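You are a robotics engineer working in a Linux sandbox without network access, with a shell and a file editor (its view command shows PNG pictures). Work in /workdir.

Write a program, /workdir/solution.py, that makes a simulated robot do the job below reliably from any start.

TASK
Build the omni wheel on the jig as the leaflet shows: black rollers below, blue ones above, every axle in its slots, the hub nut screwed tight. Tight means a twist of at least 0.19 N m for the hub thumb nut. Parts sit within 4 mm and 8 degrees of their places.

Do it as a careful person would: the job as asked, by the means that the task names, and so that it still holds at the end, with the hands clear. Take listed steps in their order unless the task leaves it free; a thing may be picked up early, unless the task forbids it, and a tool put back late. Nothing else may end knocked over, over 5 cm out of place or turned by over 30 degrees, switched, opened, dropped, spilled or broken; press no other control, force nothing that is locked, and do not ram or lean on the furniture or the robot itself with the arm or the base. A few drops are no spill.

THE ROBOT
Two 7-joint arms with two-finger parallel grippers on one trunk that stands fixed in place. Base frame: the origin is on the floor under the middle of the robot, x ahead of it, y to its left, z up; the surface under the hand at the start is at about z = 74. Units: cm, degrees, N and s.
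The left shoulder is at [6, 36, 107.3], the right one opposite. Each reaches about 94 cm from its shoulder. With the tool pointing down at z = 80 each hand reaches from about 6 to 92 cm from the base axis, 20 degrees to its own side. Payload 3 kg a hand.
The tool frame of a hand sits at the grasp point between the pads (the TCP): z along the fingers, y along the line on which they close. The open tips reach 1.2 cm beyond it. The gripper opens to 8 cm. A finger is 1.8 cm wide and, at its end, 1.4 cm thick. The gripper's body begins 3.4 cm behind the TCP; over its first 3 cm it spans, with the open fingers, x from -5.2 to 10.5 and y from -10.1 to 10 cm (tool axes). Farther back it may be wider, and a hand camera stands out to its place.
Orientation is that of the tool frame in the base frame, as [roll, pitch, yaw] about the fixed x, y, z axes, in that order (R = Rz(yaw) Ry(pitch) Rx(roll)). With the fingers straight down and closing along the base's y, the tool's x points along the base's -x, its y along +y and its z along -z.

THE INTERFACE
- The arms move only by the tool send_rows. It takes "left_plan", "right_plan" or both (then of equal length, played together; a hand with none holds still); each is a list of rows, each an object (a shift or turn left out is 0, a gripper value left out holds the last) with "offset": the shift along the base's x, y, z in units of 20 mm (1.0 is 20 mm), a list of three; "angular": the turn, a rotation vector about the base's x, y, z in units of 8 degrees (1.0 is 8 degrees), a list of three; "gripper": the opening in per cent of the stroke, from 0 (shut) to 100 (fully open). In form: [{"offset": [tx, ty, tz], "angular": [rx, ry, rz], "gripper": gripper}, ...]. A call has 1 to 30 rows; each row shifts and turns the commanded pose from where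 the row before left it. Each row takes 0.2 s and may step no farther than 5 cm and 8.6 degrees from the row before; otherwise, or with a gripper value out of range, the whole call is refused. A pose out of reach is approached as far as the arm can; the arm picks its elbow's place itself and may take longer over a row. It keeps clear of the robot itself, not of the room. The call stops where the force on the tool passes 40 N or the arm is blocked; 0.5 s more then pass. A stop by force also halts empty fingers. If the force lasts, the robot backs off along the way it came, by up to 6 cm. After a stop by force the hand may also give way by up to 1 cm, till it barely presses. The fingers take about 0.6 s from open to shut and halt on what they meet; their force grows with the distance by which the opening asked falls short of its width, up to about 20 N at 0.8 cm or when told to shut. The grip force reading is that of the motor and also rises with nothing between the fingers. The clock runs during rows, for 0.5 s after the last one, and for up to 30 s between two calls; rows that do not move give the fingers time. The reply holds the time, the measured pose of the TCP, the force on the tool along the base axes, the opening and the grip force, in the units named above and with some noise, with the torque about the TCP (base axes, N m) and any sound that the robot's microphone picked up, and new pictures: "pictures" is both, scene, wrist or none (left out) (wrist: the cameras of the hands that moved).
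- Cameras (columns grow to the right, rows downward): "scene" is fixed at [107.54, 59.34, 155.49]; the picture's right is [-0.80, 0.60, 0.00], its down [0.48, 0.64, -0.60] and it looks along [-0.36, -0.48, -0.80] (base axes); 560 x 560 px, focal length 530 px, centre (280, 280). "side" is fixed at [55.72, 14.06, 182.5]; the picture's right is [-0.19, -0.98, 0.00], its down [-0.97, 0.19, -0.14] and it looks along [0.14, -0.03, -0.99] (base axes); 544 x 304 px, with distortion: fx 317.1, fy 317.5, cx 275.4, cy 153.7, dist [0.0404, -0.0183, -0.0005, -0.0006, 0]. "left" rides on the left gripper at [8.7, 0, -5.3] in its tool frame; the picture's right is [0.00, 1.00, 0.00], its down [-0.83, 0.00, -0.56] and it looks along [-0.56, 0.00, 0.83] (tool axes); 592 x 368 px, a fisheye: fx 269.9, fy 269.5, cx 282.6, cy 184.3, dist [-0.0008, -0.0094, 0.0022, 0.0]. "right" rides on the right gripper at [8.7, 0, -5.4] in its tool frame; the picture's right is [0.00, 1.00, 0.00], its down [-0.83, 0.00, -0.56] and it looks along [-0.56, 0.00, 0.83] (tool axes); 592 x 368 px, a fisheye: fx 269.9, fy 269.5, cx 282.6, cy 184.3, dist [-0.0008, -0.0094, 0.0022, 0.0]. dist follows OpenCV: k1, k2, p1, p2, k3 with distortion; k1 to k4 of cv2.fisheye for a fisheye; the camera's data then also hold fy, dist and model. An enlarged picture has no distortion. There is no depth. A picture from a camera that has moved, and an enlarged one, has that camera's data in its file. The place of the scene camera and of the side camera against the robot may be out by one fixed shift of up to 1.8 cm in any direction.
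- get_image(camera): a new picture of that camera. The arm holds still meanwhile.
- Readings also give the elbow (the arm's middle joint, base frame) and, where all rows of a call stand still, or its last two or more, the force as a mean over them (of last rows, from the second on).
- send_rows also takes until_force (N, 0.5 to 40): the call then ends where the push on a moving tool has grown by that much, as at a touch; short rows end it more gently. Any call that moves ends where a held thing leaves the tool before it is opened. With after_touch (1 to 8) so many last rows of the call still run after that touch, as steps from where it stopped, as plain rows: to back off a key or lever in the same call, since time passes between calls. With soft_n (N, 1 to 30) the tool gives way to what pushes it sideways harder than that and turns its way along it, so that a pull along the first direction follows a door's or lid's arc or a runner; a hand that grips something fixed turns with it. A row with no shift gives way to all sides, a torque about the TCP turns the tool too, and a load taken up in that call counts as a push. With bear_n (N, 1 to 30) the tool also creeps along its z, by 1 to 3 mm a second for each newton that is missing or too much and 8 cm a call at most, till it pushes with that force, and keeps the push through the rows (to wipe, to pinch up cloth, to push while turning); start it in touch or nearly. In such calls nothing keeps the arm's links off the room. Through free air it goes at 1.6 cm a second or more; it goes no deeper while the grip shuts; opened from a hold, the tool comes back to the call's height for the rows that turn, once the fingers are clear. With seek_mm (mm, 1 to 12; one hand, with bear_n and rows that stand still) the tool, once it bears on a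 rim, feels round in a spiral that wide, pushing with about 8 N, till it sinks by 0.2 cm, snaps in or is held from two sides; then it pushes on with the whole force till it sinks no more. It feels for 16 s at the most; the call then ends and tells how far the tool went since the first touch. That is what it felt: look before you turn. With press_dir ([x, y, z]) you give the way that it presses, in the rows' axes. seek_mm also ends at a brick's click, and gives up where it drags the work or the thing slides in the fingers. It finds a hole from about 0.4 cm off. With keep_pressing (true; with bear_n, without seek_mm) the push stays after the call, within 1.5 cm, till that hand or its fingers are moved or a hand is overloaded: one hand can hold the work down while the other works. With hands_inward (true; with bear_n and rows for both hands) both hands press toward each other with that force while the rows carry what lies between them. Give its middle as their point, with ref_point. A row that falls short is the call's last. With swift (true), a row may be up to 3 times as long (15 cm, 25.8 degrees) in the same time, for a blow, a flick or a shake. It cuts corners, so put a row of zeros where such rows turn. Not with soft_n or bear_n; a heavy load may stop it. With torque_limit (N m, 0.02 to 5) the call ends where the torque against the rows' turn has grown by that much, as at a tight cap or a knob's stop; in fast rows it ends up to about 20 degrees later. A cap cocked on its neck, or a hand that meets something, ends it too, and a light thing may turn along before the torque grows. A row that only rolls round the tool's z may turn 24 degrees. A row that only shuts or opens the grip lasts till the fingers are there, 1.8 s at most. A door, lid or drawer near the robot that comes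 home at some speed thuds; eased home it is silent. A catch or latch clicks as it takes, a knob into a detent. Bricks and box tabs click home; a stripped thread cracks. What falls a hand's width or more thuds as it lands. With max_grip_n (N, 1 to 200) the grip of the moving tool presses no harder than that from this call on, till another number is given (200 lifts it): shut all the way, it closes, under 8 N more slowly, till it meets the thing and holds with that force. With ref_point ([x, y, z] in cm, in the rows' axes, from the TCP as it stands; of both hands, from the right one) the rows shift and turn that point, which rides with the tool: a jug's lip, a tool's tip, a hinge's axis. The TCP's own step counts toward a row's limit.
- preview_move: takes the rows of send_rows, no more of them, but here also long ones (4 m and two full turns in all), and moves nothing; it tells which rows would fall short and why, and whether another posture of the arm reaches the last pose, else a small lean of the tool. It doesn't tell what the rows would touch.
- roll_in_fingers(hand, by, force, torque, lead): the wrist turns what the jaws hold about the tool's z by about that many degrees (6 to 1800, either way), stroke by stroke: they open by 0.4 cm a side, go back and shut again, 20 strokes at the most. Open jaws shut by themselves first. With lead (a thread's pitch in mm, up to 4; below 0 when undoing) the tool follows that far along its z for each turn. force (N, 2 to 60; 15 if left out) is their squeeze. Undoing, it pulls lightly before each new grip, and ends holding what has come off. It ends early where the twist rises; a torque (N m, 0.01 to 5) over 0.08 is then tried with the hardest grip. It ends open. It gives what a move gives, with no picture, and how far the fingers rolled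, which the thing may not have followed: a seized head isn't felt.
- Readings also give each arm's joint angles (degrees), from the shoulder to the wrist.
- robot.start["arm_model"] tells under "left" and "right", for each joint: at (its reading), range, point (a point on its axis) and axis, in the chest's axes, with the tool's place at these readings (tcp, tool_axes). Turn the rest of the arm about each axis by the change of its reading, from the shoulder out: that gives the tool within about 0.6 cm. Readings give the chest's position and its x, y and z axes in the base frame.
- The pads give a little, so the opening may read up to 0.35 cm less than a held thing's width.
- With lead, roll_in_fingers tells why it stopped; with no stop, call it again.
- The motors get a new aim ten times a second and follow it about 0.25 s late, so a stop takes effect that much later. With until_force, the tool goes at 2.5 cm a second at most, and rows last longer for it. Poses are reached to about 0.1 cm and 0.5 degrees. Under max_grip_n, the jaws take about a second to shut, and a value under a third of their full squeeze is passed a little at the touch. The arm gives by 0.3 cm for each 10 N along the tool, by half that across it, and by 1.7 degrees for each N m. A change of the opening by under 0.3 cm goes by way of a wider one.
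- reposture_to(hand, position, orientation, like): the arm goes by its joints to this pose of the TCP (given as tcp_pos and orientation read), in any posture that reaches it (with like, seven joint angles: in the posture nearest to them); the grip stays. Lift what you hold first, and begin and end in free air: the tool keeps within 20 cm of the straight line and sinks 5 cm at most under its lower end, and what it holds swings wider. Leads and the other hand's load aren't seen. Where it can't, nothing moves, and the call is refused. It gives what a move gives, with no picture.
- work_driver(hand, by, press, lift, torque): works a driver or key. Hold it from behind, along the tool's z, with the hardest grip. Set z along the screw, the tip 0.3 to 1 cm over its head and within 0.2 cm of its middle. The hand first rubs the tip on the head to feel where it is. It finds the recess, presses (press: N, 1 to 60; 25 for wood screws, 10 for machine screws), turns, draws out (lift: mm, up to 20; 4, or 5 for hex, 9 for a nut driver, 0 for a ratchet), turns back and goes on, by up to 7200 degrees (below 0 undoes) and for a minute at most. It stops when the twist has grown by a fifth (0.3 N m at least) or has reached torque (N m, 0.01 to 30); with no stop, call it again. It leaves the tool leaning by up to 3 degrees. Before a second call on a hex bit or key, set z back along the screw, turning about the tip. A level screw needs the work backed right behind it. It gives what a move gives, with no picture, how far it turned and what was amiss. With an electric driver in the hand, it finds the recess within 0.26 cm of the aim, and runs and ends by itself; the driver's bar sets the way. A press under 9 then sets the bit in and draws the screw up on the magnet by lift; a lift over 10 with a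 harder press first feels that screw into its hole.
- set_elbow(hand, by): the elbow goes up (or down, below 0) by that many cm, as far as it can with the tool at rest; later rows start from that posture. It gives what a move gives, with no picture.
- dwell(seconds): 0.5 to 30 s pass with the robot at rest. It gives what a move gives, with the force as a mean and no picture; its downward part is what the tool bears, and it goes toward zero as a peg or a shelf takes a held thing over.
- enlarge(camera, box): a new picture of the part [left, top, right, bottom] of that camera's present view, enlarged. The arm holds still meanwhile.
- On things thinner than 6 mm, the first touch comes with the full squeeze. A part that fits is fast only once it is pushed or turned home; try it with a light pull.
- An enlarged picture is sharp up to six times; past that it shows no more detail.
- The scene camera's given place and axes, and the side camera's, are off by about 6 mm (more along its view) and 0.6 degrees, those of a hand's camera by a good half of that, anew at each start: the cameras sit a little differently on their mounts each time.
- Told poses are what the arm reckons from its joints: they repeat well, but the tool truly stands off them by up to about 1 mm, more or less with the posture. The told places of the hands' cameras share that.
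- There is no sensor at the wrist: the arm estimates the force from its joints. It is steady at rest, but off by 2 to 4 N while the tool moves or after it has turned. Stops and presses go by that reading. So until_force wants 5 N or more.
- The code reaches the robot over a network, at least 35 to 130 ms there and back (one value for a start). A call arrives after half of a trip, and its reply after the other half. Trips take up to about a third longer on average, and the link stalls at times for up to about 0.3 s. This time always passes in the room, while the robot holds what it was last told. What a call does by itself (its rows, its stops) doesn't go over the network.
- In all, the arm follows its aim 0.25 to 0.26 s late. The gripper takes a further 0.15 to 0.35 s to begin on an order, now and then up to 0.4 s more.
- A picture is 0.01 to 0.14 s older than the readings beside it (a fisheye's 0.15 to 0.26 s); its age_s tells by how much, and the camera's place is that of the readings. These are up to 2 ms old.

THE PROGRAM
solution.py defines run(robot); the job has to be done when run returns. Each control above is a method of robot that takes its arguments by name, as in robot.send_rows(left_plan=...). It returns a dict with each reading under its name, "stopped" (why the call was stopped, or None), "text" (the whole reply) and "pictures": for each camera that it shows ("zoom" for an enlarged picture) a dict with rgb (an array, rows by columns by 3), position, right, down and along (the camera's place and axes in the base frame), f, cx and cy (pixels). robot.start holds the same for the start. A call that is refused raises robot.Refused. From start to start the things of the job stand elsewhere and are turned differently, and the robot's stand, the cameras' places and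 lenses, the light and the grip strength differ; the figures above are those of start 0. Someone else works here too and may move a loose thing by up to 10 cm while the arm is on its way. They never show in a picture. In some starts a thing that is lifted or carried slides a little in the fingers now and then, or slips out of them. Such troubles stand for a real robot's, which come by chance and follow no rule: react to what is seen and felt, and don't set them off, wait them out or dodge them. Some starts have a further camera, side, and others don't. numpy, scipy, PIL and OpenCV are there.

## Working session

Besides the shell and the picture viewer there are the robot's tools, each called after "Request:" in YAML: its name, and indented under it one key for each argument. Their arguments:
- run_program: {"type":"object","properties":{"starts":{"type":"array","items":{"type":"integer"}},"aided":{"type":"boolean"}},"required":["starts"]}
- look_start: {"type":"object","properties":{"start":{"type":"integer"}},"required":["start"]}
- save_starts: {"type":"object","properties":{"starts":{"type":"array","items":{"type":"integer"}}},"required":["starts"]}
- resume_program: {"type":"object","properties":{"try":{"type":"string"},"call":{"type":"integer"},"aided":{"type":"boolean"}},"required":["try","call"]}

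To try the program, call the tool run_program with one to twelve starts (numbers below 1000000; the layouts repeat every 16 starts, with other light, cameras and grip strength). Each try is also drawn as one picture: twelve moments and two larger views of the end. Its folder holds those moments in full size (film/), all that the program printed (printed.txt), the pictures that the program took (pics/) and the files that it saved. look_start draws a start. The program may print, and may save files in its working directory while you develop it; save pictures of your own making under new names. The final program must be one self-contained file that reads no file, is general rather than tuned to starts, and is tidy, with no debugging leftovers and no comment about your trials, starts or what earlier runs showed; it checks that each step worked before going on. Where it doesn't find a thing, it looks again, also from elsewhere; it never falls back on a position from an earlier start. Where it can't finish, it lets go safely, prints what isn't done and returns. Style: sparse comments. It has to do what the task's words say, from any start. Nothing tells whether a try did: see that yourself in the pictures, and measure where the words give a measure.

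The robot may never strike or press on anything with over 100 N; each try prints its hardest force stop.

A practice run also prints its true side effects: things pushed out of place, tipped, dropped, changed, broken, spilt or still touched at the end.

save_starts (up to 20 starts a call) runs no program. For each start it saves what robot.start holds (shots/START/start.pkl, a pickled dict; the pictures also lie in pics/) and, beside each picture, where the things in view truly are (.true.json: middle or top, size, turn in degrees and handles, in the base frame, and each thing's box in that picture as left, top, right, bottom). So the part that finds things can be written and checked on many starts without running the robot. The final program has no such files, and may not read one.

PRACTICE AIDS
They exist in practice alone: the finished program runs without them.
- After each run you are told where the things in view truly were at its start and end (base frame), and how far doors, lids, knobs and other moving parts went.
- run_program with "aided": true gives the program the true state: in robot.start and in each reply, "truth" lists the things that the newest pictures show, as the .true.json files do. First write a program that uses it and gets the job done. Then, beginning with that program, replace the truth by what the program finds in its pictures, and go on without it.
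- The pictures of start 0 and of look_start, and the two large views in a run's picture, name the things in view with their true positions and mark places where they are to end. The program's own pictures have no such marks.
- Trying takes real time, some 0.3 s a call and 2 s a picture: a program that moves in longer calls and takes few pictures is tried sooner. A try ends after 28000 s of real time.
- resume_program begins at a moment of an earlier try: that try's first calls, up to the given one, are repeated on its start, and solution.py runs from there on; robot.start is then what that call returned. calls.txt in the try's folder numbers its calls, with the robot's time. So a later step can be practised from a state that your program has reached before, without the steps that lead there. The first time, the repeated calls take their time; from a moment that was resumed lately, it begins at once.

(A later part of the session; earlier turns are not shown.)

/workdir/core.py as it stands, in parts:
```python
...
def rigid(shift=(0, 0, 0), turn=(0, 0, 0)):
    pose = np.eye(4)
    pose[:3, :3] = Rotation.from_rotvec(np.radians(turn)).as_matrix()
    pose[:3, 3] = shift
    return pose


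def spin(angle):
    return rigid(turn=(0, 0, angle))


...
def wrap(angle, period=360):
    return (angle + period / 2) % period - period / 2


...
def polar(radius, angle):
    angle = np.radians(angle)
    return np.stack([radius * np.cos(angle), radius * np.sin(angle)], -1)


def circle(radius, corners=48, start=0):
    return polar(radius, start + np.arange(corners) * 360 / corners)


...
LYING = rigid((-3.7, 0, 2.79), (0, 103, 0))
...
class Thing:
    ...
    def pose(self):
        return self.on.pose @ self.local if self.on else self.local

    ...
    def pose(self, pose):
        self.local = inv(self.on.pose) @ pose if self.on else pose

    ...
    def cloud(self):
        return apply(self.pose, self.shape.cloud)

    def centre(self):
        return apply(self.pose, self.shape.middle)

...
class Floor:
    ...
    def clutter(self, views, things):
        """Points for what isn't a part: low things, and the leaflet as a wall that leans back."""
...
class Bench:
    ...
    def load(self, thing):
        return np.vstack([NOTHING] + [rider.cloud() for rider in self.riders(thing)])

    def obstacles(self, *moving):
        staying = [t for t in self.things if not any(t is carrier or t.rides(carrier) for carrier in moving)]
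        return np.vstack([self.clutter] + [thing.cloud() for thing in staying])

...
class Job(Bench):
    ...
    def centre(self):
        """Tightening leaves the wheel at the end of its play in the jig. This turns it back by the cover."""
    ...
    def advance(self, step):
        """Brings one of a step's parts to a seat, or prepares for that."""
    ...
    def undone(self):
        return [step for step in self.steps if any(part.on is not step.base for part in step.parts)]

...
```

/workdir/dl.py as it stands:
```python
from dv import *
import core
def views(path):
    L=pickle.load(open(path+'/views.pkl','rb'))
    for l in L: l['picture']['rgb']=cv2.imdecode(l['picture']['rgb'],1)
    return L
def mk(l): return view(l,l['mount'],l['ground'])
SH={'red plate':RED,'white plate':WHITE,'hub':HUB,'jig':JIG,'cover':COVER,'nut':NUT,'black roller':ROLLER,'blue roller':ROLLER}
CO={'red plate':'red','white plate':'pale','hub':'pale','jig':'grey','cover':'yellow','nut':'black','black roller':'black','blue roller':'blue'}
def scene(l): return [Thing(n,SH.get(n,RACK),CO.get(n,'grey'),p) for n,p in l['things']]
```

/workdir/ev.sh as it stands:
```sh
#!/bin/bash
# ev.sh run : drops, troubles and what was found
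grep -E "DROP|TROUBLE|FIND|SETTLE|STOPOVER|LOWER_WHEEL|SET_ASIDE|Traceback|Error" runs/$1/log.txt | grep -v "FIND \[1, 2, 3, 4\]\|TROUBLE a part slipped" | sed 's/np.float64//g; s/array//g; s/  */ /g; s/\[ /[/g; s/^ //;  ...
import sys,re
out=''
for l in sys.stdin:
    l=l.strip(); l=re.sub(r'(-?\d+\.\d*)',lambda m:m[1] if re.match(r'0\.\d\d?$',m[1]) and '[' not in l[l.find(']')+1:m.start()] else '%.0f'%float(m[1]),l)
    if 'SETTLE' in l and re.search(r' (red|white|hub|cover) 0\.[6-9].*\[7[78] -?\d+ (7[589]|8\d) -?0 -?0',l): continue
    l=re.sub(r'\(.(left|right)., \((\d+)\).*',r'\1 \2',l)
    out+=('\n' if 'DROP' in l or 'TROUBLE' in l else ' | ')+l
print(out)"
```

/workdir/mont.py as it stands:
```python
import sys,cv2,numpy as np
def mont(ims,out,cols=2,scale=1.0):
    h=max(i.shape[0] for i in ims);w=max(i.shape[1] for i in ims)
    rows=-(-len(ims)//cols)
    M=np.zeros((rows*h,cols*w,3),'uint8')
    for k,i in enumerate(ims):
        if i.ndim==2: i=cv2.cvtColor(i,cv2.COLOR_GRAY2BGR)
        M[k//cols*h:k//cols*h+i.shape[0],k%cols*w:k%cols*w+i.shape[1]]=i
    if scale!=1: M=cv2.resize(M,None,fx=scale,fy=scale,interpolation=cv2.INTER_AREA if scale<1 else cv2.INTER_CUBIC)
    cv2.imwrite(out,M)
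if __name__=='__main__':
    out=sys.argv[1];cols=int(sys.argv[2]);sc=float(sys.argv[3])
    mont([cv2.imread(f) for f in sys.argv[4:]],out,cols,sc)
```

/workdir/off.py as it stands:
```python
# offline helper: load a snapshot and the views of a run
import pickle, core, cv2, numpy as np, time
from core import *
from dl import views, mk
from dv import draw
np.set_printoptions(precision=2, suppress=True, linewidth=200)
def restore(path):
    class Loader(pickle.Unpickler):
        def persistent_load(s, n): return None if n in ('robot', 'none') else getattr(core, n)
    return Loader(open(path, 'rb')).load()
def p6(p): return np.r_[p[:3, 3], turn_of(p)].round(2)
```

View /workdir/runs/027_start520019/film.png

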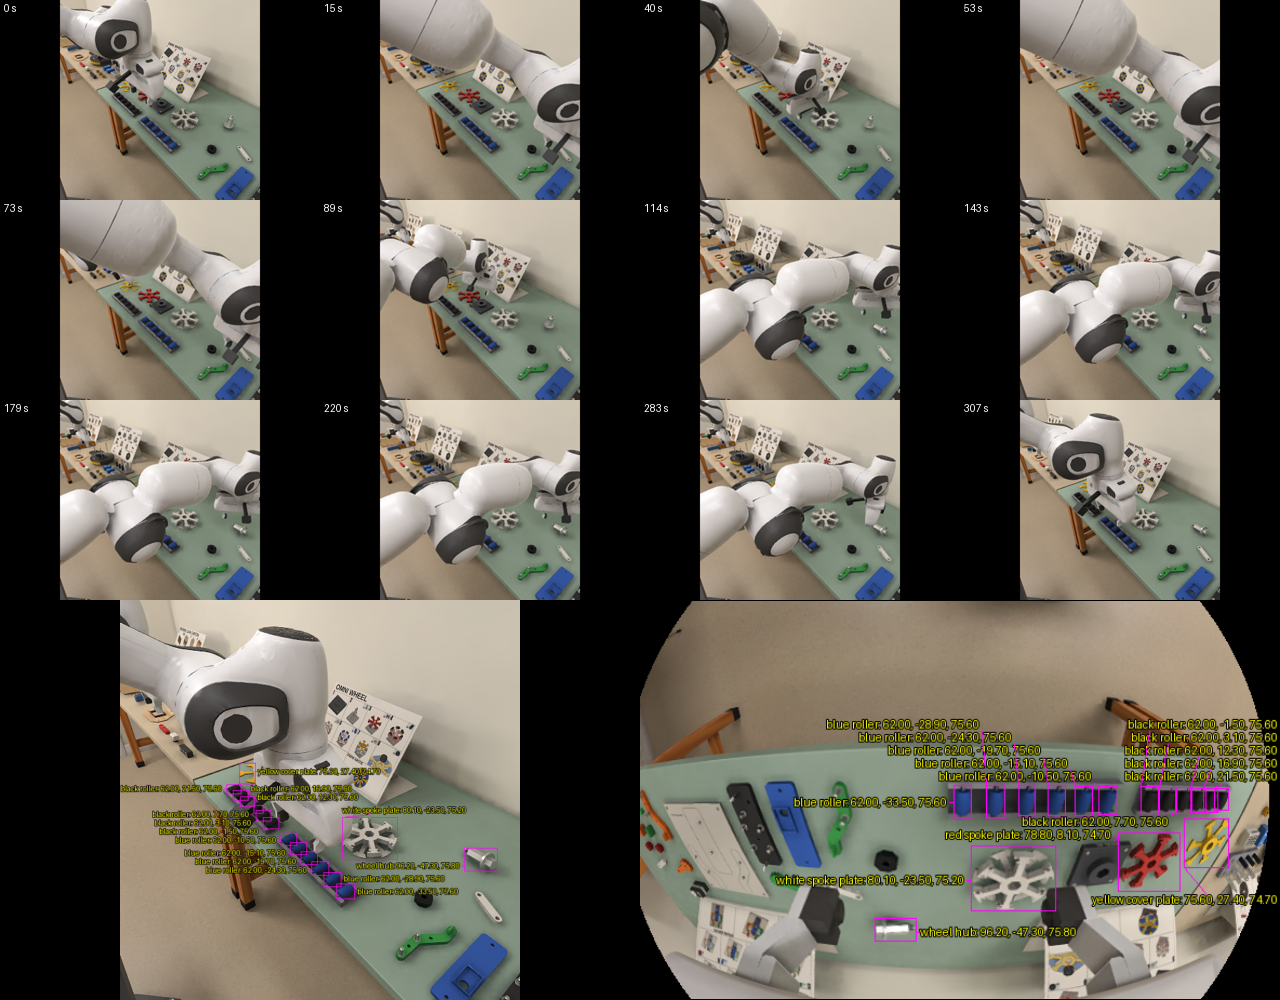

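```bash
cd /workdir && ls runs/027_start520019/pics | grep -v json | sed -n 14,24p | tr '\n' ' '; ls runs/027_start520019/film; python3 mont.py v/a.jpg 2 1 runs/027_start520019/o014_fit.jpg runs/027_start520019/o015_find.jpg; cat runs/027_start520019/printed.txt | head; sed -n 30,38p runs/027_start520019/calls.txt; grep -n "SOUND" runs/027_start520019/log.txt | head
```

```text
032_zoom.png 035_zoom.png 038_zoom.png 044_zoom.png 047_zoom.png 052_zoom.png 055_zoom.png 058_zoom.png 060_zoom.png 064_zoom.png 067_zoom.png 00_0s.png
01_15s.png
02_40s.png
03_53s.png
04_73s.png
05_89s.png
06_114s.png
07_143s.png
08_179s.png
09_220s.png
10_283s.png
11_307s.png
Setback: the hub isn't where it was
Setback: the hub is out of reach
Setback: the hub is out of reach
Setback: the hub is out of reach
Setback: the hub is out of reach
Stopped: the hub is out of reach. Not done: hub, red plate, black rollers, white plate, blue rollers, cover, nut, tightening the nut.
30 83.0 s send_rows
31 89.1 s send_rows
32 89.1 s enlarge
33 98.3 s send_rows
34 98.4 s enlarge
35 100.7 s send_rows
36 107.4 s send_rows
37 109.4 s send_rows
38 109.5 s enlarge
```

View /workdir/v/a.jpg

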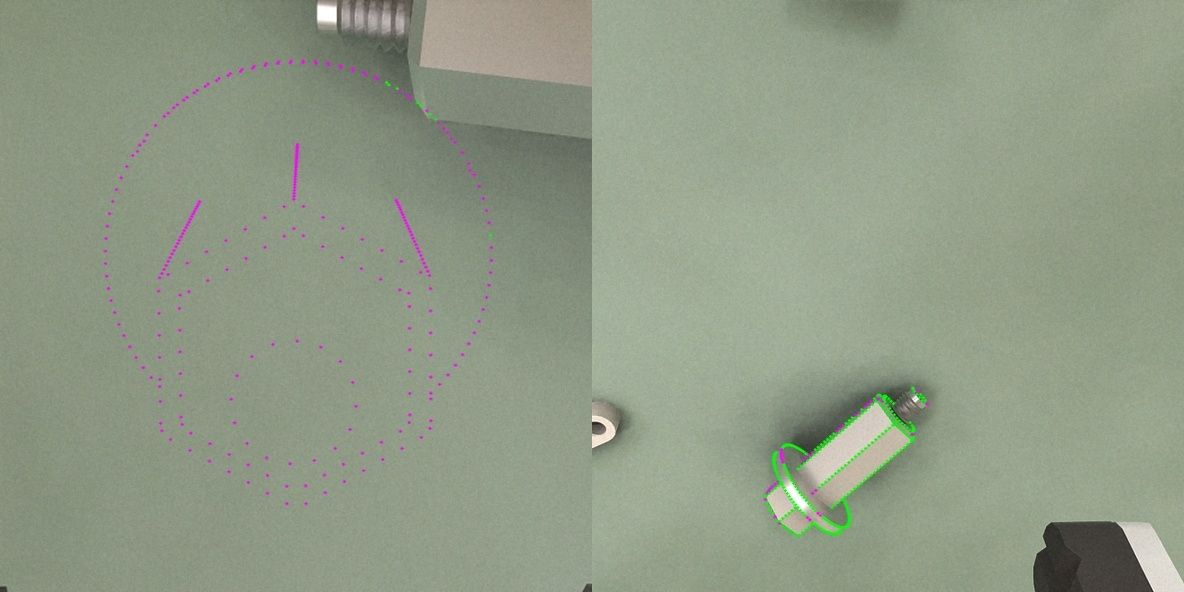

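```bash
cd /workdir && for f in runs/0{1,2}*/log.txt; do grep -B1 -A14 "isn't where it was" $f | grep -E "locate.*match|SETTLE" | head -2 | sed 's/np.float64//g; s/array//g; s/  */ /g; s/moved.*at//; s/edge.*col//; s/cpu.*//' | tr '\n' '|' | sed "s#^#${f:5:15} #"; grep -q "isn't where" $f && echo; done; for r in 520018 520029; do ./ev.sh 027_start$r | cut -c1-400; grep -B3 "slipped" runs/027_start$r/log.txt | sed 's/np.float64//g; s/array//g; s/  */ /g' | cut -c1-170; done; grep -h "STOPOVER nut\|plan nut" runs/027_start410000/log.txt runs/027_start520016/log.txt | sed 's/np.float64//g; s/array//g; s/  */ /g'| cut -c1-200
```

```text
010_start4/log.  80 165.6 locate 23 black roller match 0.16  [ 61.6 35.13 75.6 -0. -0.01 -173.88]|
012_start4/log.  34 98.9 locate 14 hub match 0.05  [ 84.52 -25.48 74.01 -0.06 -0.05 24.66]|
013_start6/log.  323 611.4 locate 101 hub match 0.34  [78.06 -1.09 75.53 -0.06 -0.36 26.78]|
016_start2/log.  82 193.6 locate 26 red plate match 0.48  [82.48 24.39 73.95 -0.34 0.16 31.09]|
016_start4/log.  205 394.4 locate 65 blue roller match 0.1  [ 60.96 -31.7 75.67 -0.03 0. 17.15]|
020_start34/log  425 787.6 locate 131 cover match 0.0  [85.57 43.1 74. 0. 0. 25.97]| 434 810.5 SETTLE [134, 135] cover 0.89  0.98 [79.22 43.99 73.98 -0.11 0.1 24.79] |
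020_start40/log  62 149.2 locate 21 red plate match 0.0  [76.42 11.19 74. 0. 0. 54.61]| 71 172.1 SETTLE [24, 25] red plate 0.9  0.98 [79.8 18.78 74.05 -0. 0.1 54.91] |
021_start53/log  334 664.6 locate 103 cover match 0.0  [78.06 36.78 74. 0. 0. 41.21]| 343 686.5 SETTLE [106, 107] cover 0.88  0.95 [78.23 29.38 74.01 -0.03 0.15 38.8 ] |
021_start62/log  333 670.1 locate 103 cover match 0.0  [78.77 40.5 74. 0. 0. 22.63]| 342 692.6 SETTLE [106, 107] cover 0.89  0.98 [83.63 34.33 74.04 -0.04 0.11 23.57] |
022_start67/log  163 435.6 locate 49 red plate match 0.0  [79.48 5.49 74.7 -5.58 2.91 57.15]| 172 456.3 SETTLE [52, 53] red plate 0.91  0.98 [78.27 11.73 74.02 0.04 -0.01 55.55] |
024_start73/log  492 1060.3 locate 32 cover match 0.0  [74.83 38. 74. 0. 0. 30.03]| 501 1082.3 SETTLE [35, 36] cover 0.9  0.97 [76.39 32.97 74.07 -0.11 0.14 26.8 ] |
027_start520014  50 124.0 locate 19 red plate match 0.0  [82.5 20.9 74. 0. 0. 38.72]| 59 150.6 SETTLE [22, 23] red plate 0.79  0.98 [90.42 26.52 74.01 -0.16 0.05 39.58] |
027_start520018  421 769.2 locate 129 cover match 0.0  [85.6 43.13 74. 0. 0. 26.09]| 430 792.9 SETTLE [132, 133] cover 0.89  0.97 [80.09 39.66 74. -0.07 0. 26.62] |
027_start520019  34 98.3 locate 14 hub match 0.0  [ 93.92 -42.44 74. 0. 0. 23.95]| 44 131.6 SETTLE [17, 18] hub 0.78  0.76 [ 95.11 -51.42 76.85 -68.04 85.97 53.77] |
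027_start520031  34 92.6 locate 14 hub match 0.0  [ 85.53 -37.12 74. 0. 0. 20.81]| 43 129.8 SETTLE [17, 18] hub 0.76  0.62 [ 94.55 -40.23 76.77 -119.67 38.97 95.15] |
 | 30  STOPOVER hub right 2 | 238  SETTLE [75, 76] red 0.93 c 0.99 [83 9 78 0 0 152] | 419  SETTLE [127, 128] white 0.86 c 0.9 [83 9 79 -0 -0 -147]
421  TROUBLE the cover isn't where it was | 426  FIND [130, 131] cover 0.86 c 0.96 [80 40 74 -0 0 27] | 430  SETTLE [132, 133] cover 0.89 c 0.97 [80 40 74 -0 0 27] | 434  SETTLE [134, 135] white 0.87 c 0.92 [83 9 79 -0 -0 -147] | 450  STOPOVER nut ('right', (0.04), 4, ([82, -24 , 76, 0 , -0 , -5]), ([77 , -4 , 76, 0 , -0 , 6])) | 463  FIND [142, 143] nut 0.91 c 0.97 [82 -23 74 0 -0 56] | 467  SETT
 455 857.4 follow right 6 None {'until_force': 12} err [-0.03 0.03 -0.06] [-0.06 0.04 -0.11] w 5.79 F [ 0.9 -0.6 -0.3] T [ 0.04 0.12 -0.06] j3 44.7
 456 859.1 follow right 1 0 {} err [-0.03 0.04 -0.07] [-0.06 0.04 -0.11] w 4.03 F [1.4 0.9 0.6] T [-0.09 0.15 -0.04] j3 44.7
 457 861.9 STOP send_rows stopped in row 7 (right hand): the held thing left the tool; the commanded pose is now the measured one
 457 861.9 TROUBLE a part slipped from the right hand

 287 551.2 held 89 hub match 0.9 moved [-0.01 0.04 0.01] [ 0.09 -0.01 -0. ] at [ 78.04 4.12 77.43 0.11 -0.03 -89.66]
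 288 552.4 follow left 2 None {} err [ 0.02 0.01 -0.06] [ 0.14 -0.04 -0.01] w 2.35 F [ 0.7 -1. -6.1] T [0.16 0.15 0.02] j3 11.6
 289 557.5 STOP send_rows stopped in row 21 (left hand): the held thing left the tool; the commanded pose is now the measured one
 289 557.5 TROUBLE a part slipped from the left hand
 338 638.6 plan nut ('right', (4.17), ([ 88.2, -32.1, 75.7, 9.9, -17.4, -18.1]), ([ 78. , 9. , 85.9, 15.1, -13.5, -28.9])) cpu 0.06
 338 613.7 plan nut ('right', (4.16), ([ 88.4, -32. , 75.7, 10.2, -17.2, -17.1]), ([ 78. , 8.9, 85.9, 14.9, -13.6, -29.6])) cpu 0.04
```

```bash
cd /workdir && grep -v "SNAP\|SITS filled\|FILLED\|  route\|follow" runs/027_start520029/log.txt | awk '$1>=289 && $1<=318' | sed 's/np.float64//g; s/array//g; s/  */ /g' | cut -c1-170; cat > t.py <<'EOF'
from off import *
import glob,re
S={}
for d in sorted(glob.glob('runs/02[017]_start*')):
    st=sorted(glob.glob(d+'/state_*.pkl'),key=lambda p:int(p.split('_')[-1][:-4]))
    if st: S[int(d.split('start')[1])%16]=st[0]
pickle.dump(S,open('snaps.pkl','wb'))
ims=[]
for k in range(16):
    job=restore(S[k]); f=job.floor
    im=np.uint8(f.bare.reshape(f.shape))[...,None]*np.uint8([70,120,70])
    def px(P): return np.clip(((P[:,:2]-f.LOW)/f.STEP).astype(int),0,np.array(f.shape)-1).T
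    im[tuple(px(job.clutter))]=(0,0,255)
    im[tuple(px(job.clutter[job.clutter[:,2]>77.5]))]=(0,160,255)
    for t in job.things: im[tuple(px(t.cloud()))]=(255,255,255)
    for a in job.arms: im[tuple(px(np.c_[circle(89,900)+a.shoulder[:2],np.zeros(900)]))]=(255,200,0)
    ims.append(im[::-1,::-1])
    print(k,[(t.name[:3],round(min(norm((t.pose[:3,3]-a.shoulder)[:2]) for a in job.arms))) for t in (job.hub,job.red,job.white,job.cover,job.nut)],'bare to x',f.cells[f.bare&(abs(f.cells[:,1]+40)<3),0].max())
cv2.imwrite('v/a.png',np.vstack([np.hstack(ims[i:i+4]) for i in range(0,16,4)]))
EOF
export OMP_NUM_THREADS=1; python3 t.py
```

```text
 289 557.5 STOP send_rows stopped in row 21 (left hand): the held thing left the tool; the commanded pose is now the measured one
 289 557.5 TROUBLE a part slipped from the left hand
 289 557.5 RECOVER
 291 560.2 INSPECT
 296 572.8 SETTLE [90, 91] white plate 0.82 edge 0.82 col 0.97 [ 78.04 4.1 79.05 -0.14 -0.38 -91.01] cpu 3.68
 296 572.8 SITS inspect hub [ 0.09 -0.08 0.48]
 296 572.8 plan blue roller ('right', (0.27), ([ 62. , -18.8, 75.9, 0. , 0. , -62.3]), ([71.6, 4.2, 81.4, -0.3, 0. , 12.5])) cpu 0.11
 299 588.0 locate 92 blue roller match 0.89 moved [-0.07 0.01 0.08] [ 0. -0. -0.] at [ 61.89 -18.75 75.72 -0.01 0.02 -0.17]
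 305 599.4 locate 93 white plate match 0.92 moved [-0.13 -0.08 0.03] [ 0.07 -0.03 -0.42] at [ 77.92 4.03 79.03 0.08 0.04 -91.44]
 305 599.4 held 93 blue roller match 0.86 moved [-0.01 0.1 -0.04] [-0.26 0.02 -0.02] at [71.54 4.28 84.66 -0.21 0.22 88.91]
 307 602.0 locate 94 white plate match 0.9 moved [0.03 0.01 0.02] [0.11 0.16 0.07] at [ 77.94 4.03 79.02 -0.04 0.22 -91.37]
 307 602.0 held 94 blue roller match 0.89 moved [ 0. -0.03 0.03] [-0.32 0. 0.04] at [71.51 4.13 83.07 -0.46 0.47 88.95]
 310 604.8 locate 95 white plate match 0.9 moved [-0. -0.02 -0. ] [ 0.04 0.14 -0.26] at [ 77.94 4.01 79. -0.08 0.14 -91.62]
 310 604.8 held 95 blue roller match 0.96 moved [0. 0. 0.01] [ 0.47 -0.01 -0.12] at [71.58 4.17 81.18 0.37 -0.22 88.33]
 310 604.8 RESULT blue roller [0.04 0.12 0.34]
 313 608.3 locate 96 white plate match 0.92 moved [-0.02 0.05 -0.01] [0.08 0. 0.03] at [ 77.92 4.06 78.99 0.06 0.06 -91.6 ]
 313 608.3 locate 96 blue roller match 0.98 moved [0.05 0. 0.02] [-0.02 -0.01 -0.17] at [71.58 4.24 81.06 0.15 0.07 88.24]
 313 608.3 SITS put blue roller [0.05 0.02 0.17]
 313 608.3 plan blue roller ('left', (0.43), ([ 62. , -14.2, 75.9, 0. , 0. , 86.7]), ([74.6, -1.4, 81.3, 0. , 0. , 42. ])) cpu 0.04
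 317 622.9 locate 97 blue roller match 0.94 moved [ 0.04 -0.03 0.08] [-0. -0.01 0.45] at [ 62.02 -14.18 75.72 -0.01 0. 0.29]
0 [('hub', 79), ('red', 81), ('whi', 83), ('cov', 73), ('nut', 83)] bare to x 123.0
1 [('hub', 79), ('red', 72), ('whi', 80), ('cov', 68), ('nut', 67)] bare to x 123.0
2 [('hub', 80), ('red', 78), ('whi', 84), ('cov', 80), ('nut', 77)] bare to x 127.5
3 [('hub', 88), ('red', 78), ('whi', 75), ('cov', 70), ('nut', 69)] bare to x 123.0
4 [('hub', 78), ('red', 79), ('whi', 81), ('cov', 74), ('nut', 83)] bare to x 123.0
5 [('hub', 66), ('red', 71), ('whi', 74), ('cov', 72), ('nut', 74)] bare to x 123.0
6 [('hub', 81), ('red', 76), ('whi', 74), ('cov', 68), ('nut', 88)] bare to x 122.5
7 [('hub', 61), ('red', 72), ('whi', 82), ('cov', 71), ('nut', 78)] bare to x 123.0
8 [('hub', 90), ('red', 75), ('whi', 71), ('cov', 67), ('nut', 63)] bare to x 123.0
9 [('hub', 66), ('red', 74), ('whi', 79), ('cov', 69), ('nut', 76)] bare to x 123.0
10 [('hub', 71), ('red', 72), ('whi', 80), ('cov', 77), ('nut', 56)] bare to x 123.0
11 [('hub', 86), ('red', 71), ('whi', 77), ('cov', 72), ('nut', 70)] bare to x 123.0
12 [('hub', 81), ('red', 77), ('whi', 76), ('cov', 63), ('nut', 65)] bare to x 123.0
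13 [('hub', 72), ('red', 79), ('whi', 85), ('cov', 78), ('nut', 58)] bare to x 123.5
14 [('hub', 82), ('red', 78), ('whi', 82), ('cov', 73), ('nut', 72)] bare to x 123.5
15 [('hub', 80), ('red', 72), ('whi', 76), ('cov', 62), ('nut', 69)] bare to x 122.5
```

View /workdir/v/a.png

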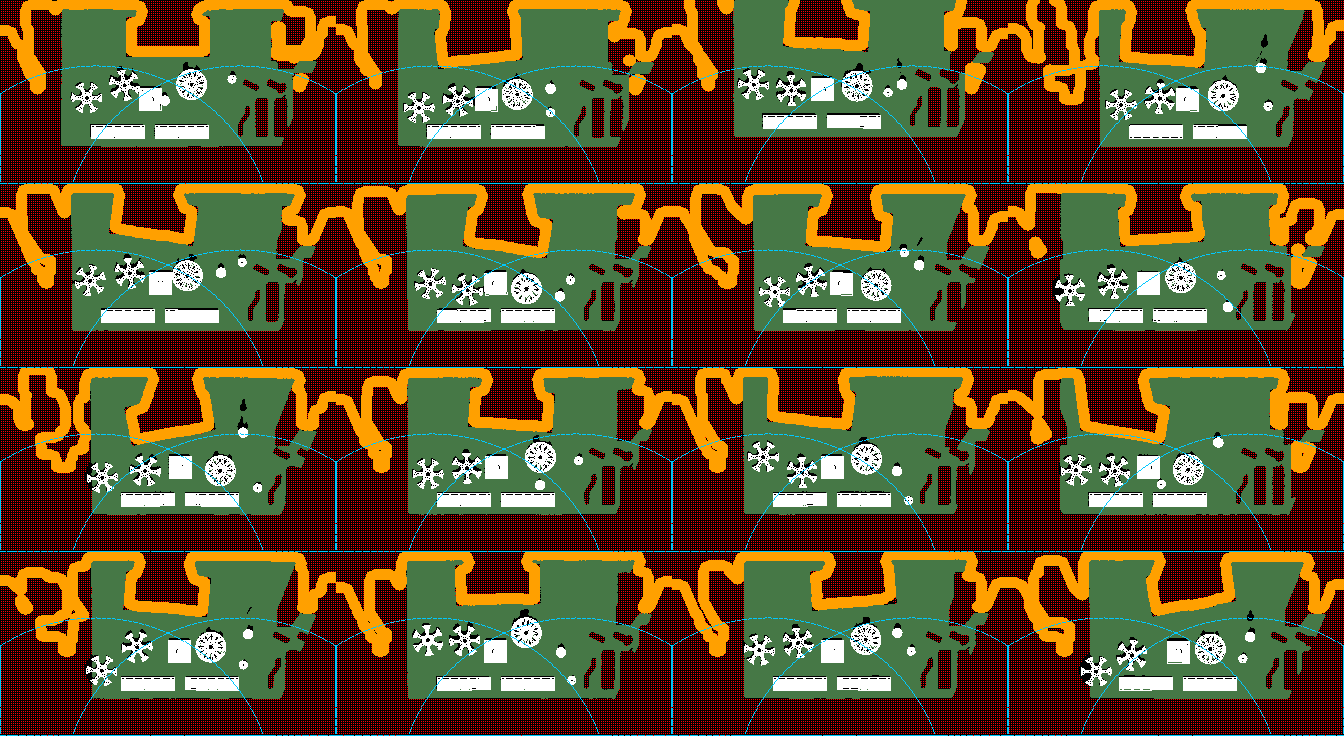

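```bash
cd /workdir && cat > sweep.py <<'EOF'
import sys,glob,os
from off import *
S=pickle.load(open('snaps.pkl','rb'))
class Go(Exception): pass
def take(self,thing,plan): raise Go(plan)
Job.take=take
def state(k,idx):
    d=os.path.dirname(S[k])
    if k==3: d=glob.glob('runs/021_start51')[0]
    for p in sorted(glob.glob(d+'/state_*.pkl'),key=lambda p:int(p.split('_')[-1][:-4])):
        job=restore(p)
        if job.undone() and job.undone()[0] is job.steps[idx] and job.steps[idx].parts[0] in job.things: return job
def one(k,idx,n):
    job=state(k,idx); step=job.steps[idx]; t=step.parts[0]; home=t.pose; rng=np.random.default_rng(k*10+idx); out=[]
    for x in job.things: x.hemmed=False
    clutter=job.clutter; tree=cKDTree(job.obstacles(t)[:,:2])
    for _ in range(400):
        if len(out)>=n: break
        a=rng.uniform(0,360); d=rng.uniform(5,10); new=rigid((*polar(d,a),0))@home
        if t is job.hub: new=rigid(new[:3,3],(0,0,a+180+rng.uniform(-35,35)))@rigid((3.7,0,0))@LYING@spin(rng.choice([0,30])+rng.uniform(-5,5))
        t.pose=new
        if tree.query(t.cloud()[:,:2])[0].min()<1: continue
        t.stray=True; t.relayed=t.hemmed=False
        if t not in job.things: job.things.append(t)
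        r=min(norm((t.centre()-arm.shoulder)[:2]) for arm in job.arms); t0=time.time()
        try: job.advance(step)
        except Go as g: res=round(float(g.args[0].cost),1)
        except Trouble: res=None
        out.append((k,t.name,t.centre()[:2].round(1),round(a),round(r,1),res,round(time.time()-t0,1),t.pose))
    return out
if __name__=='__main__':
    from multiprocessing import Pool
    idxs=[int(x) for x in sys.argv[1].split(',')]; n=int(sys.argv[2])
    R=sum(Pool(2).starmap(one,[(k,i,n) for i in idxs for k in range(16)],1),[])
    pickle.dump(R,open('sweep.pkl','wb'))
    for name in dict.fromkeys(r[1] for r in R):
        Q=[r for r in R if r[1]==name]; bad=[r for r in Q if r[5] is None]
        print(name,len(Q),'failed',len(bad),'max cpu',max(r[6] for r in Q),'max r ok',max(r[4] for r in Q if r[5] is not None))
        print('   ',' '.join('%d:(%.0f,%.0f)a%d,r%.0f'%(r[0],*r[2],r[3],r[4]) for r in bad))
EOF
export OMP_NUM_THREADS=1; time python3 sweep.py 0,1,3,5,6 12
```

```text
Still running in the background as job /tmp/bash_jobs.1000/e0ccdb0a9604 (pid 8952).
```

```bash
cd /workdir; ps aux | grep sweep | head -5; cat /tmp/bash_jobs.1000/e0ccdb0a9604/std*
```

```text
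agent     9177  0.0  0.0   4320  2688 ?        S    17:31   0:00 grep sweep
```

```bash
cat /tmp/bash_jobs.1000/e0ccdb0a9604/std*; cd /workdir; cp sweep.pkl sweep0.pkl
```

```text
real	25m23.299s
user	49m2.953s
sys	0m2.185s
hub 192 failed 124 max cpu 38.0 max r ok 86.8
    0:(79,-1)a345,r81 0:(73,-3)a240,r75 0:(78,-1)a251,r80 0:(74,-3)a249,r76 1:(85,-25)a344,r80 1:(88,-21)a49,r83 1:(89,-24)a344,r84 1:(88,-28)a298,r82 1:(86,-18)a50,r82 1:(87,-23)a349,r82 1:(84,-21)a49,r80 1:(86,-26)a279,r80 1:(80,-22)a158,r75 1:(86,-27)a303,r81 2:(88,-32)a26,r83 2:(81,-31)a162,r76 2:(91,-31)a19,r85 2:(89,-28)a48,r83 2:(82,-32)a161,r76 2:(83,-32)a191,r77 2:(90,-33)a320,r84 2:(81,-30)a165,r75 3:(92,-39)a85,r87 3:(98,-43)a312,r92 3:(92,-43)a213,r86 3:(90,-41)a172,r84 3:(89,-44)a182,r83 3:(98,-41)a348,r92 3:(96,-42)a334,r91 3:(92,-43)a172,r86 3:(97,-43)a41,r92 3:(97,-46)a325,r92 3:(96,-37)a58,r90 3:(97,-44)a323,r91 4:(86,-24)a17,r81 4:(86,-28)a287,r80 4:(82,-23)a99,r77 4:(85,-24)a82,r80 4:(84,-25)a111,r78 4:(86,-25)a19,r81 5:(71,-29)a233,r65 5:(76,-27)a5,r70 5:(68,-29)a208,r62 5:(74,-29)a326,r68 5:(70,-31)a228,r65 6:(85,-39)a117,r79 6:(81,-39)a198,r75 6:(84,-42)a217,r79 6:(86,-40)a155,r80 6:(81,-39)a197,r75 6:(87,-37)a69,r81 6:(91,-40)a360,r85 6:(89,-37)a6,r83 7:(66,-25)a84,r61 7:(68,-23)a106,r63 7:(65,-25)a97,r60 7:(70,-25)a26,r65 7:(70,-24)a21,r65 8:(98,-39)a265,r92 8:(98,-34)a81,r92 8:(98,-33)a56,r92 8:(94,-39)a225,r88 8:(94,-43)a236,r89 8:(97,-37)a29,r91 8:(92,-40)a189,r86 8:(92,-37)a162,r86 8:(97,-39)a336,r91 8:(94,-31)a120,r88 8:(101,-39)a332,r95 8:(92,-36)a138,r86 9:(71,-14)a41,r68 9:(71,-14)a91,r68 9:(73,-14)a65,r70 9:(72,-22)a308,r68 9:(70,-22)a261,r66 9:(70,-16)a42,r67 10:(72,-29)a216,r66 10:(75,-23)a116,r71 10:(73,-28)a147,r67 10:(73,-24)a99,r68 10:(80,-27)a26,r74 10:(76,-26)a139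,r71 10:(75,-29)a215,r69 11:(93,-24)a335,r88 11:(91,-23)a315,r86 11:(87,-21)a160,r82 11:(87,-21)a176,r82 11:(88,-24)a253,r83 11:(91,-24)a295,r86 11:(90,-26)a281,r84 11:(95,-19)a18,r91 11:(90,-17)a123,r86 11:(97,-21)a342,r92 11:(95,-22)a326,r90 11:(87,-25)a249,r82 12:(89,-40)a307,r83 12:(84,-42)a203,r78 12:(86,-41)a232,r81 12:(90,-35)a43,r84 12:(88,-35)a78,r82 12:(88,-44)a242,r82 12:(84,-40)a141,r79 12:(89,-36)a66,r83 12:(85,-42)a210,r79 13:(76,-29)a163,r71 13:(81,-29)a344,r75 13:(81,-26)a18,r76 13:(80,-31)a306,r74 14:(86,-31)a201,r81 14:(89,-28)a60,r84 14:(90,-24)a54,r84 14:(88,-33)a267,r82 14:(86,-29)a197,r81 14:(83,-29)a205,r77 14:(92,-30)a18,r86 15:(91,-38)a2,r85 15:(87,-43)a264,r81 15:(85,-33)a113,r79 15:(82,-34)a136,r76 15:(86,-35)a109,r80 15:(92,-36)a30,r86 15:(88,-41)a281,r82 15:(82,-40)a205,r76 15:(87,-32)a56,r81
red plate 192 failed 0 max cpu 0.1 max r ok 88.3
    
white plate 192 failed 6 max cpu 4.5 max r ok 90.1
    2:(92,-6)a23,r91 2:(93,-8)a7,r92 2:(92,-9)a357,r90 7:(88,-0)a17,r89 13:(93,-5)a47,r93 13:(91,-7)a51,r90
cover 192 failed 1 max cpu 1.2 max r ok 86.0
    2:(94,43)a357,r89
nut 192 failed 11 max cpu 22.6 max r ok 88.3
    0:(97,-33)a355,r91 0:(97,-29)a19,r92 0:(98,-32)a3,r92 0:(94,-30)a17,r88 0:(96,-26)a38,r90 4:(94,-42)a317,r89 4:(95,-37)a3,r89 4:(97,-34)a20,r91 6:(101,-36)a333,r95 6:(96,-40)a285,r90 6:(98,-40)a299,r92
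```

```bash
cd /workdir && cat > t.py <<'EOF'
from off import *
def roll(p): return wrap(np.degrees(np.arctan2(p[2,1],-p[2,0])),60)
print([roll(rigid(turn=t)) for t in ((-68.04,85.97,53.77),(-119.67,38.97,95.15))])
R=[r for r in pickle.load(open('sweep0.pkl','rb')) if r[1]=='hub']
Q=[r for r in R if abs(roll(r[7]))<15]; bad=[r for r in Q if r[5] is None]
print(len(Q),len(bad))
print('   ',' '.join('%d:(%.0f,%.0f)a%d,r%.0f,%.0f'%(r[0],*r[2],r[3],r[4],roll(r[7])) for r in bad))
print(sorted(r[6] for r in Q)[::8])
EOF
python3 t.py; grep -v "SNAP\|  route\|follow" runs/027_start520031/log.txt | awk '$1>=39 && $1<=90' | sed 's/np.float64//g; s/array//g; s/  */ /g' | cut -c1-190
```

```text
[np.float64(0.1681545741218642), np.float64(-0.00231183190668105)]
105 37
    1:(88,-21)a49,r83,-1 1:(86,-18)a50,r82,-2 2:(91,-31)a19,r85,-5 2:(81,-30)a165,r75,1 3:(96,-42)a334,r91,-1 3:(92,-43)a172,r86,-2 3:(97,-43)a41,r92,3 3:(97,-46)a325,r92,-2 4:(86,-28)a287,r80,0 4:(85,-24)a82,r80,1 6:(86,-40)a155,r80,-5 6:(87,-37)a69,r81,2 8:(98,-39)a265,r92,1 8:(98,-33)a56,r92,-2 8:(94,-43)a236,r89,-2 8:(97,-37)a29,r91,2 8:(92,-40)a189,r86,-0 8:(97,-39)a336,r91,-2 11:(87,-21)a176,r82,2 11:(95,-19)a18,r91,-1 11:(97,-21)a342,r92,-2 12:(89,-40)a307,r83,1 12:(90,-35)a43,r84,-1 12:(88,-35)a78,r82,1 12:(88,-44)a242,r82,-4 12:(84,-40)a141,r79,-3 12:(89,-36)a66,r83,3 14:(86,-31)a201,r81,-4 14:(89,-28)a60,r84,4 14:(90,-24)a54,r84,-2 14:(88,-33)a267,r82,5 14:(86,-29)a197,r81,-1 14:(92,-30)a18,r86,-2 15:(91,-38)a2,r85,2 15:(87,-43)a264,r81,-2 15:(86,-35)a109,r80,-2 15:(87,-32)a56,r81,0
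[3.2, 4.8, 6.2, 7.5, 8.2, 9.0, 9.9, 10.6, 11.1, 12.0, 12.5, 13.9, 17.2, 23.7]
 39 104.2 FIND [15, 16] hub 0.12 edge 0.31 col 0.56 [ 82.54 -21.83 72.6 3.07 -14.6 27.42] cpu 14.64
 39 104.2 FIND [15, 16] hub lying 0.63 edge 0.72 col 0.84 [ 91.57 -38.04 73.96 0.08 -0.07 144.03] cpu 1.56
 43 129.8 SETTLE [17, 18] hub 0.76 edge 0.76 col 0.62 [ 94.55 -40.23 76.77 -119.67 38.97 95.15] cpu 0.04
 43 129.8 SITS search hub [ 42.48 1.27 103.02]
 43 129.8 plan None None cpu 0.01
 43 129.8 RELAY
 43 129.8 STOPOVER hub ('right', (13.73), 2.6, ([ 89.5, -36.5, 76. , -31.2, -42.9, 99.3]), ([ 67.3, -1. , 80.3, 0. , -50. , -74.7]))
 45 140.2 locate 19 hub match 0.81 moved [ 0.04 -0.06 -0.08] [ 0.19 -0.21 -0.01] at [ 94.59 -40.29 76.68 -119.68 38.74 94.91]
 52 154.5 held 20 hub match 0.78 moved [-0.07 -0.15 0. ] [-0.49 0.22 0.27] at [67.96 -1.16 76.97 -0.73 0.2 0.25]
 55 160.4 plan hub ('right', (1.85), ([68. , -1. , 81.4, 0. , 0. , 15.5]), ([ 78. , -1.1, 82.9, 0. , -0. , -11. ])) cpu 0.08
 57 166.1 locate 21 hub match 0.94 moved [-0.11 0.04 -0.02] [ 0.15 -0. 0.13] at [67.89 -0.96 74. 0.15 -0. 0.13]
 63 175.6 locate 22 jig match 0.78 moved [-0.05 -0.01 -0.1 ] [0.06 0.05 0.01] at [ 77.94 -1.12 73.9 0.08 -0.1 179.88]
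 63 175.6 held 22 hub match 0.94 moved [0.1 0.01 0.03] [-0.07 -0.75 0.04] at [ 78.11 -1.11 79.31 0.09 -1.06 -30.04]
 65 177.6 locate 23 jig match 0.76 moved [-0. 0.04 -0.1 ] [ 0.07 -0.02 -0.03] at [ 77.93 -1.08 73.9 -0.03 -0.12 179.86]
 65 177.6 held 23 hub match 0.94 moved [ 0.02 -0. 0.02] [-0.01 -0.03 -0.12] at [ 77.95 -1.11 77.68 0.06 -0.04 -30.16]
 68 180.7 locate 24 jig match 0.79 moved [ 0.01 -0.01 -0.08] [-0.03 -0.01 -0. ] at [ 77.94 -1.09 73.92 -0.01 0.05 179.85]
 68 180.7 held 24 hub match 0.93 moved [-0.03 -0. 0.01] [ 0.11 -0.02 0.08] at [ 77.92 -1.08 75.41 0.18 -0.04 -30.08]
 68 180.7 RESULT hub [ 0.02 -0.01 0.21]
 71 184.1 locate 25 jig match 0.78 moved [-0.01 -0.01 -0.13] [ 0. 0.01 -0. ] at [ 77.93 -1.1 73.87 0.01 -0. 179.85]
 71 184.1 locate 25 hub match 0.92 moved [-0.02 0.01 0. ] [ 0.31 -0.13 0.03] at [ 77.92 -1.09 75.37 0.34 -0.04 -30.11]
 71 184.1 SITS put hub [0.02 0. 0.34]
 71 184.1 plan red plate ('left', (0.38), ([77.9, 17.9, 75.6, -0. , -0. , -8.7]), ([ 73.5, -1.1, 79.1, 0. , 0. , -106.3])) cpu 0.02
 73 192.7 UNTWIST [-92.0, 37.2, 85.2, 97.2, -37.3, 81.4, -1.5]
 74 195.9 UNTWISTED [-25.9, 9.2, 0.5, 99.4, 0.2, 71.6, -25.4]
 77 203.9 locate 26 red plate match 0.91 moved [-0.06 -0.08 0.01] [ 0.02 -0.03 -0. ] at [76.19 21.9 74.01 0.02 -0.03 22.2 ]
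 83 216.6 locate 27 jig match 0.91 moved [0.1 0.1 0.01] [0.01 0. 0.52] at [ 78.03 -1. 74.01 -0.01 0.01 -179.63]
 83 216.6 held 27 red plate match 0.86 moved [ 0.02 -0.06 -0.01] [ 0. -0.03 0.22] at [ 77.98 -1.11 84.96 0.17 -0.06 -89.58]
 85 218.5 locate 28 jig match 0.93 moved [ 0.01 -0. -0.03] [ 0. 0.01 -0.01] at [ 78.04 -1.01 73.97 -0.02 0.01 -179.63]
 85 218.5 held 28 red plate match 0.84 moved [ 0.02 0.03 -0.04] [ 0.02 -0.03 -0.01] at [ 78.03 -0.97 83.52 0.2 -0.07 -89.59]
 88 224.2 locate 29 jig match 0.82 moved [-0.01 -0.01 -0.04] [ 0.01 -0.04 -0.05] at [ 78.03 -1.01 73.96 0.06 0.01 -179.69]
 88 224.2 held 29 red plate match 0.88 moved [0. 0. 0.04] [ 0.02 -0.08 0.07] at [ 78.07 -1.04 77.61 0.44 -0.28 -89.52]
 88 224.2 RESULT red plate [0.05 0.05 0.43]
```

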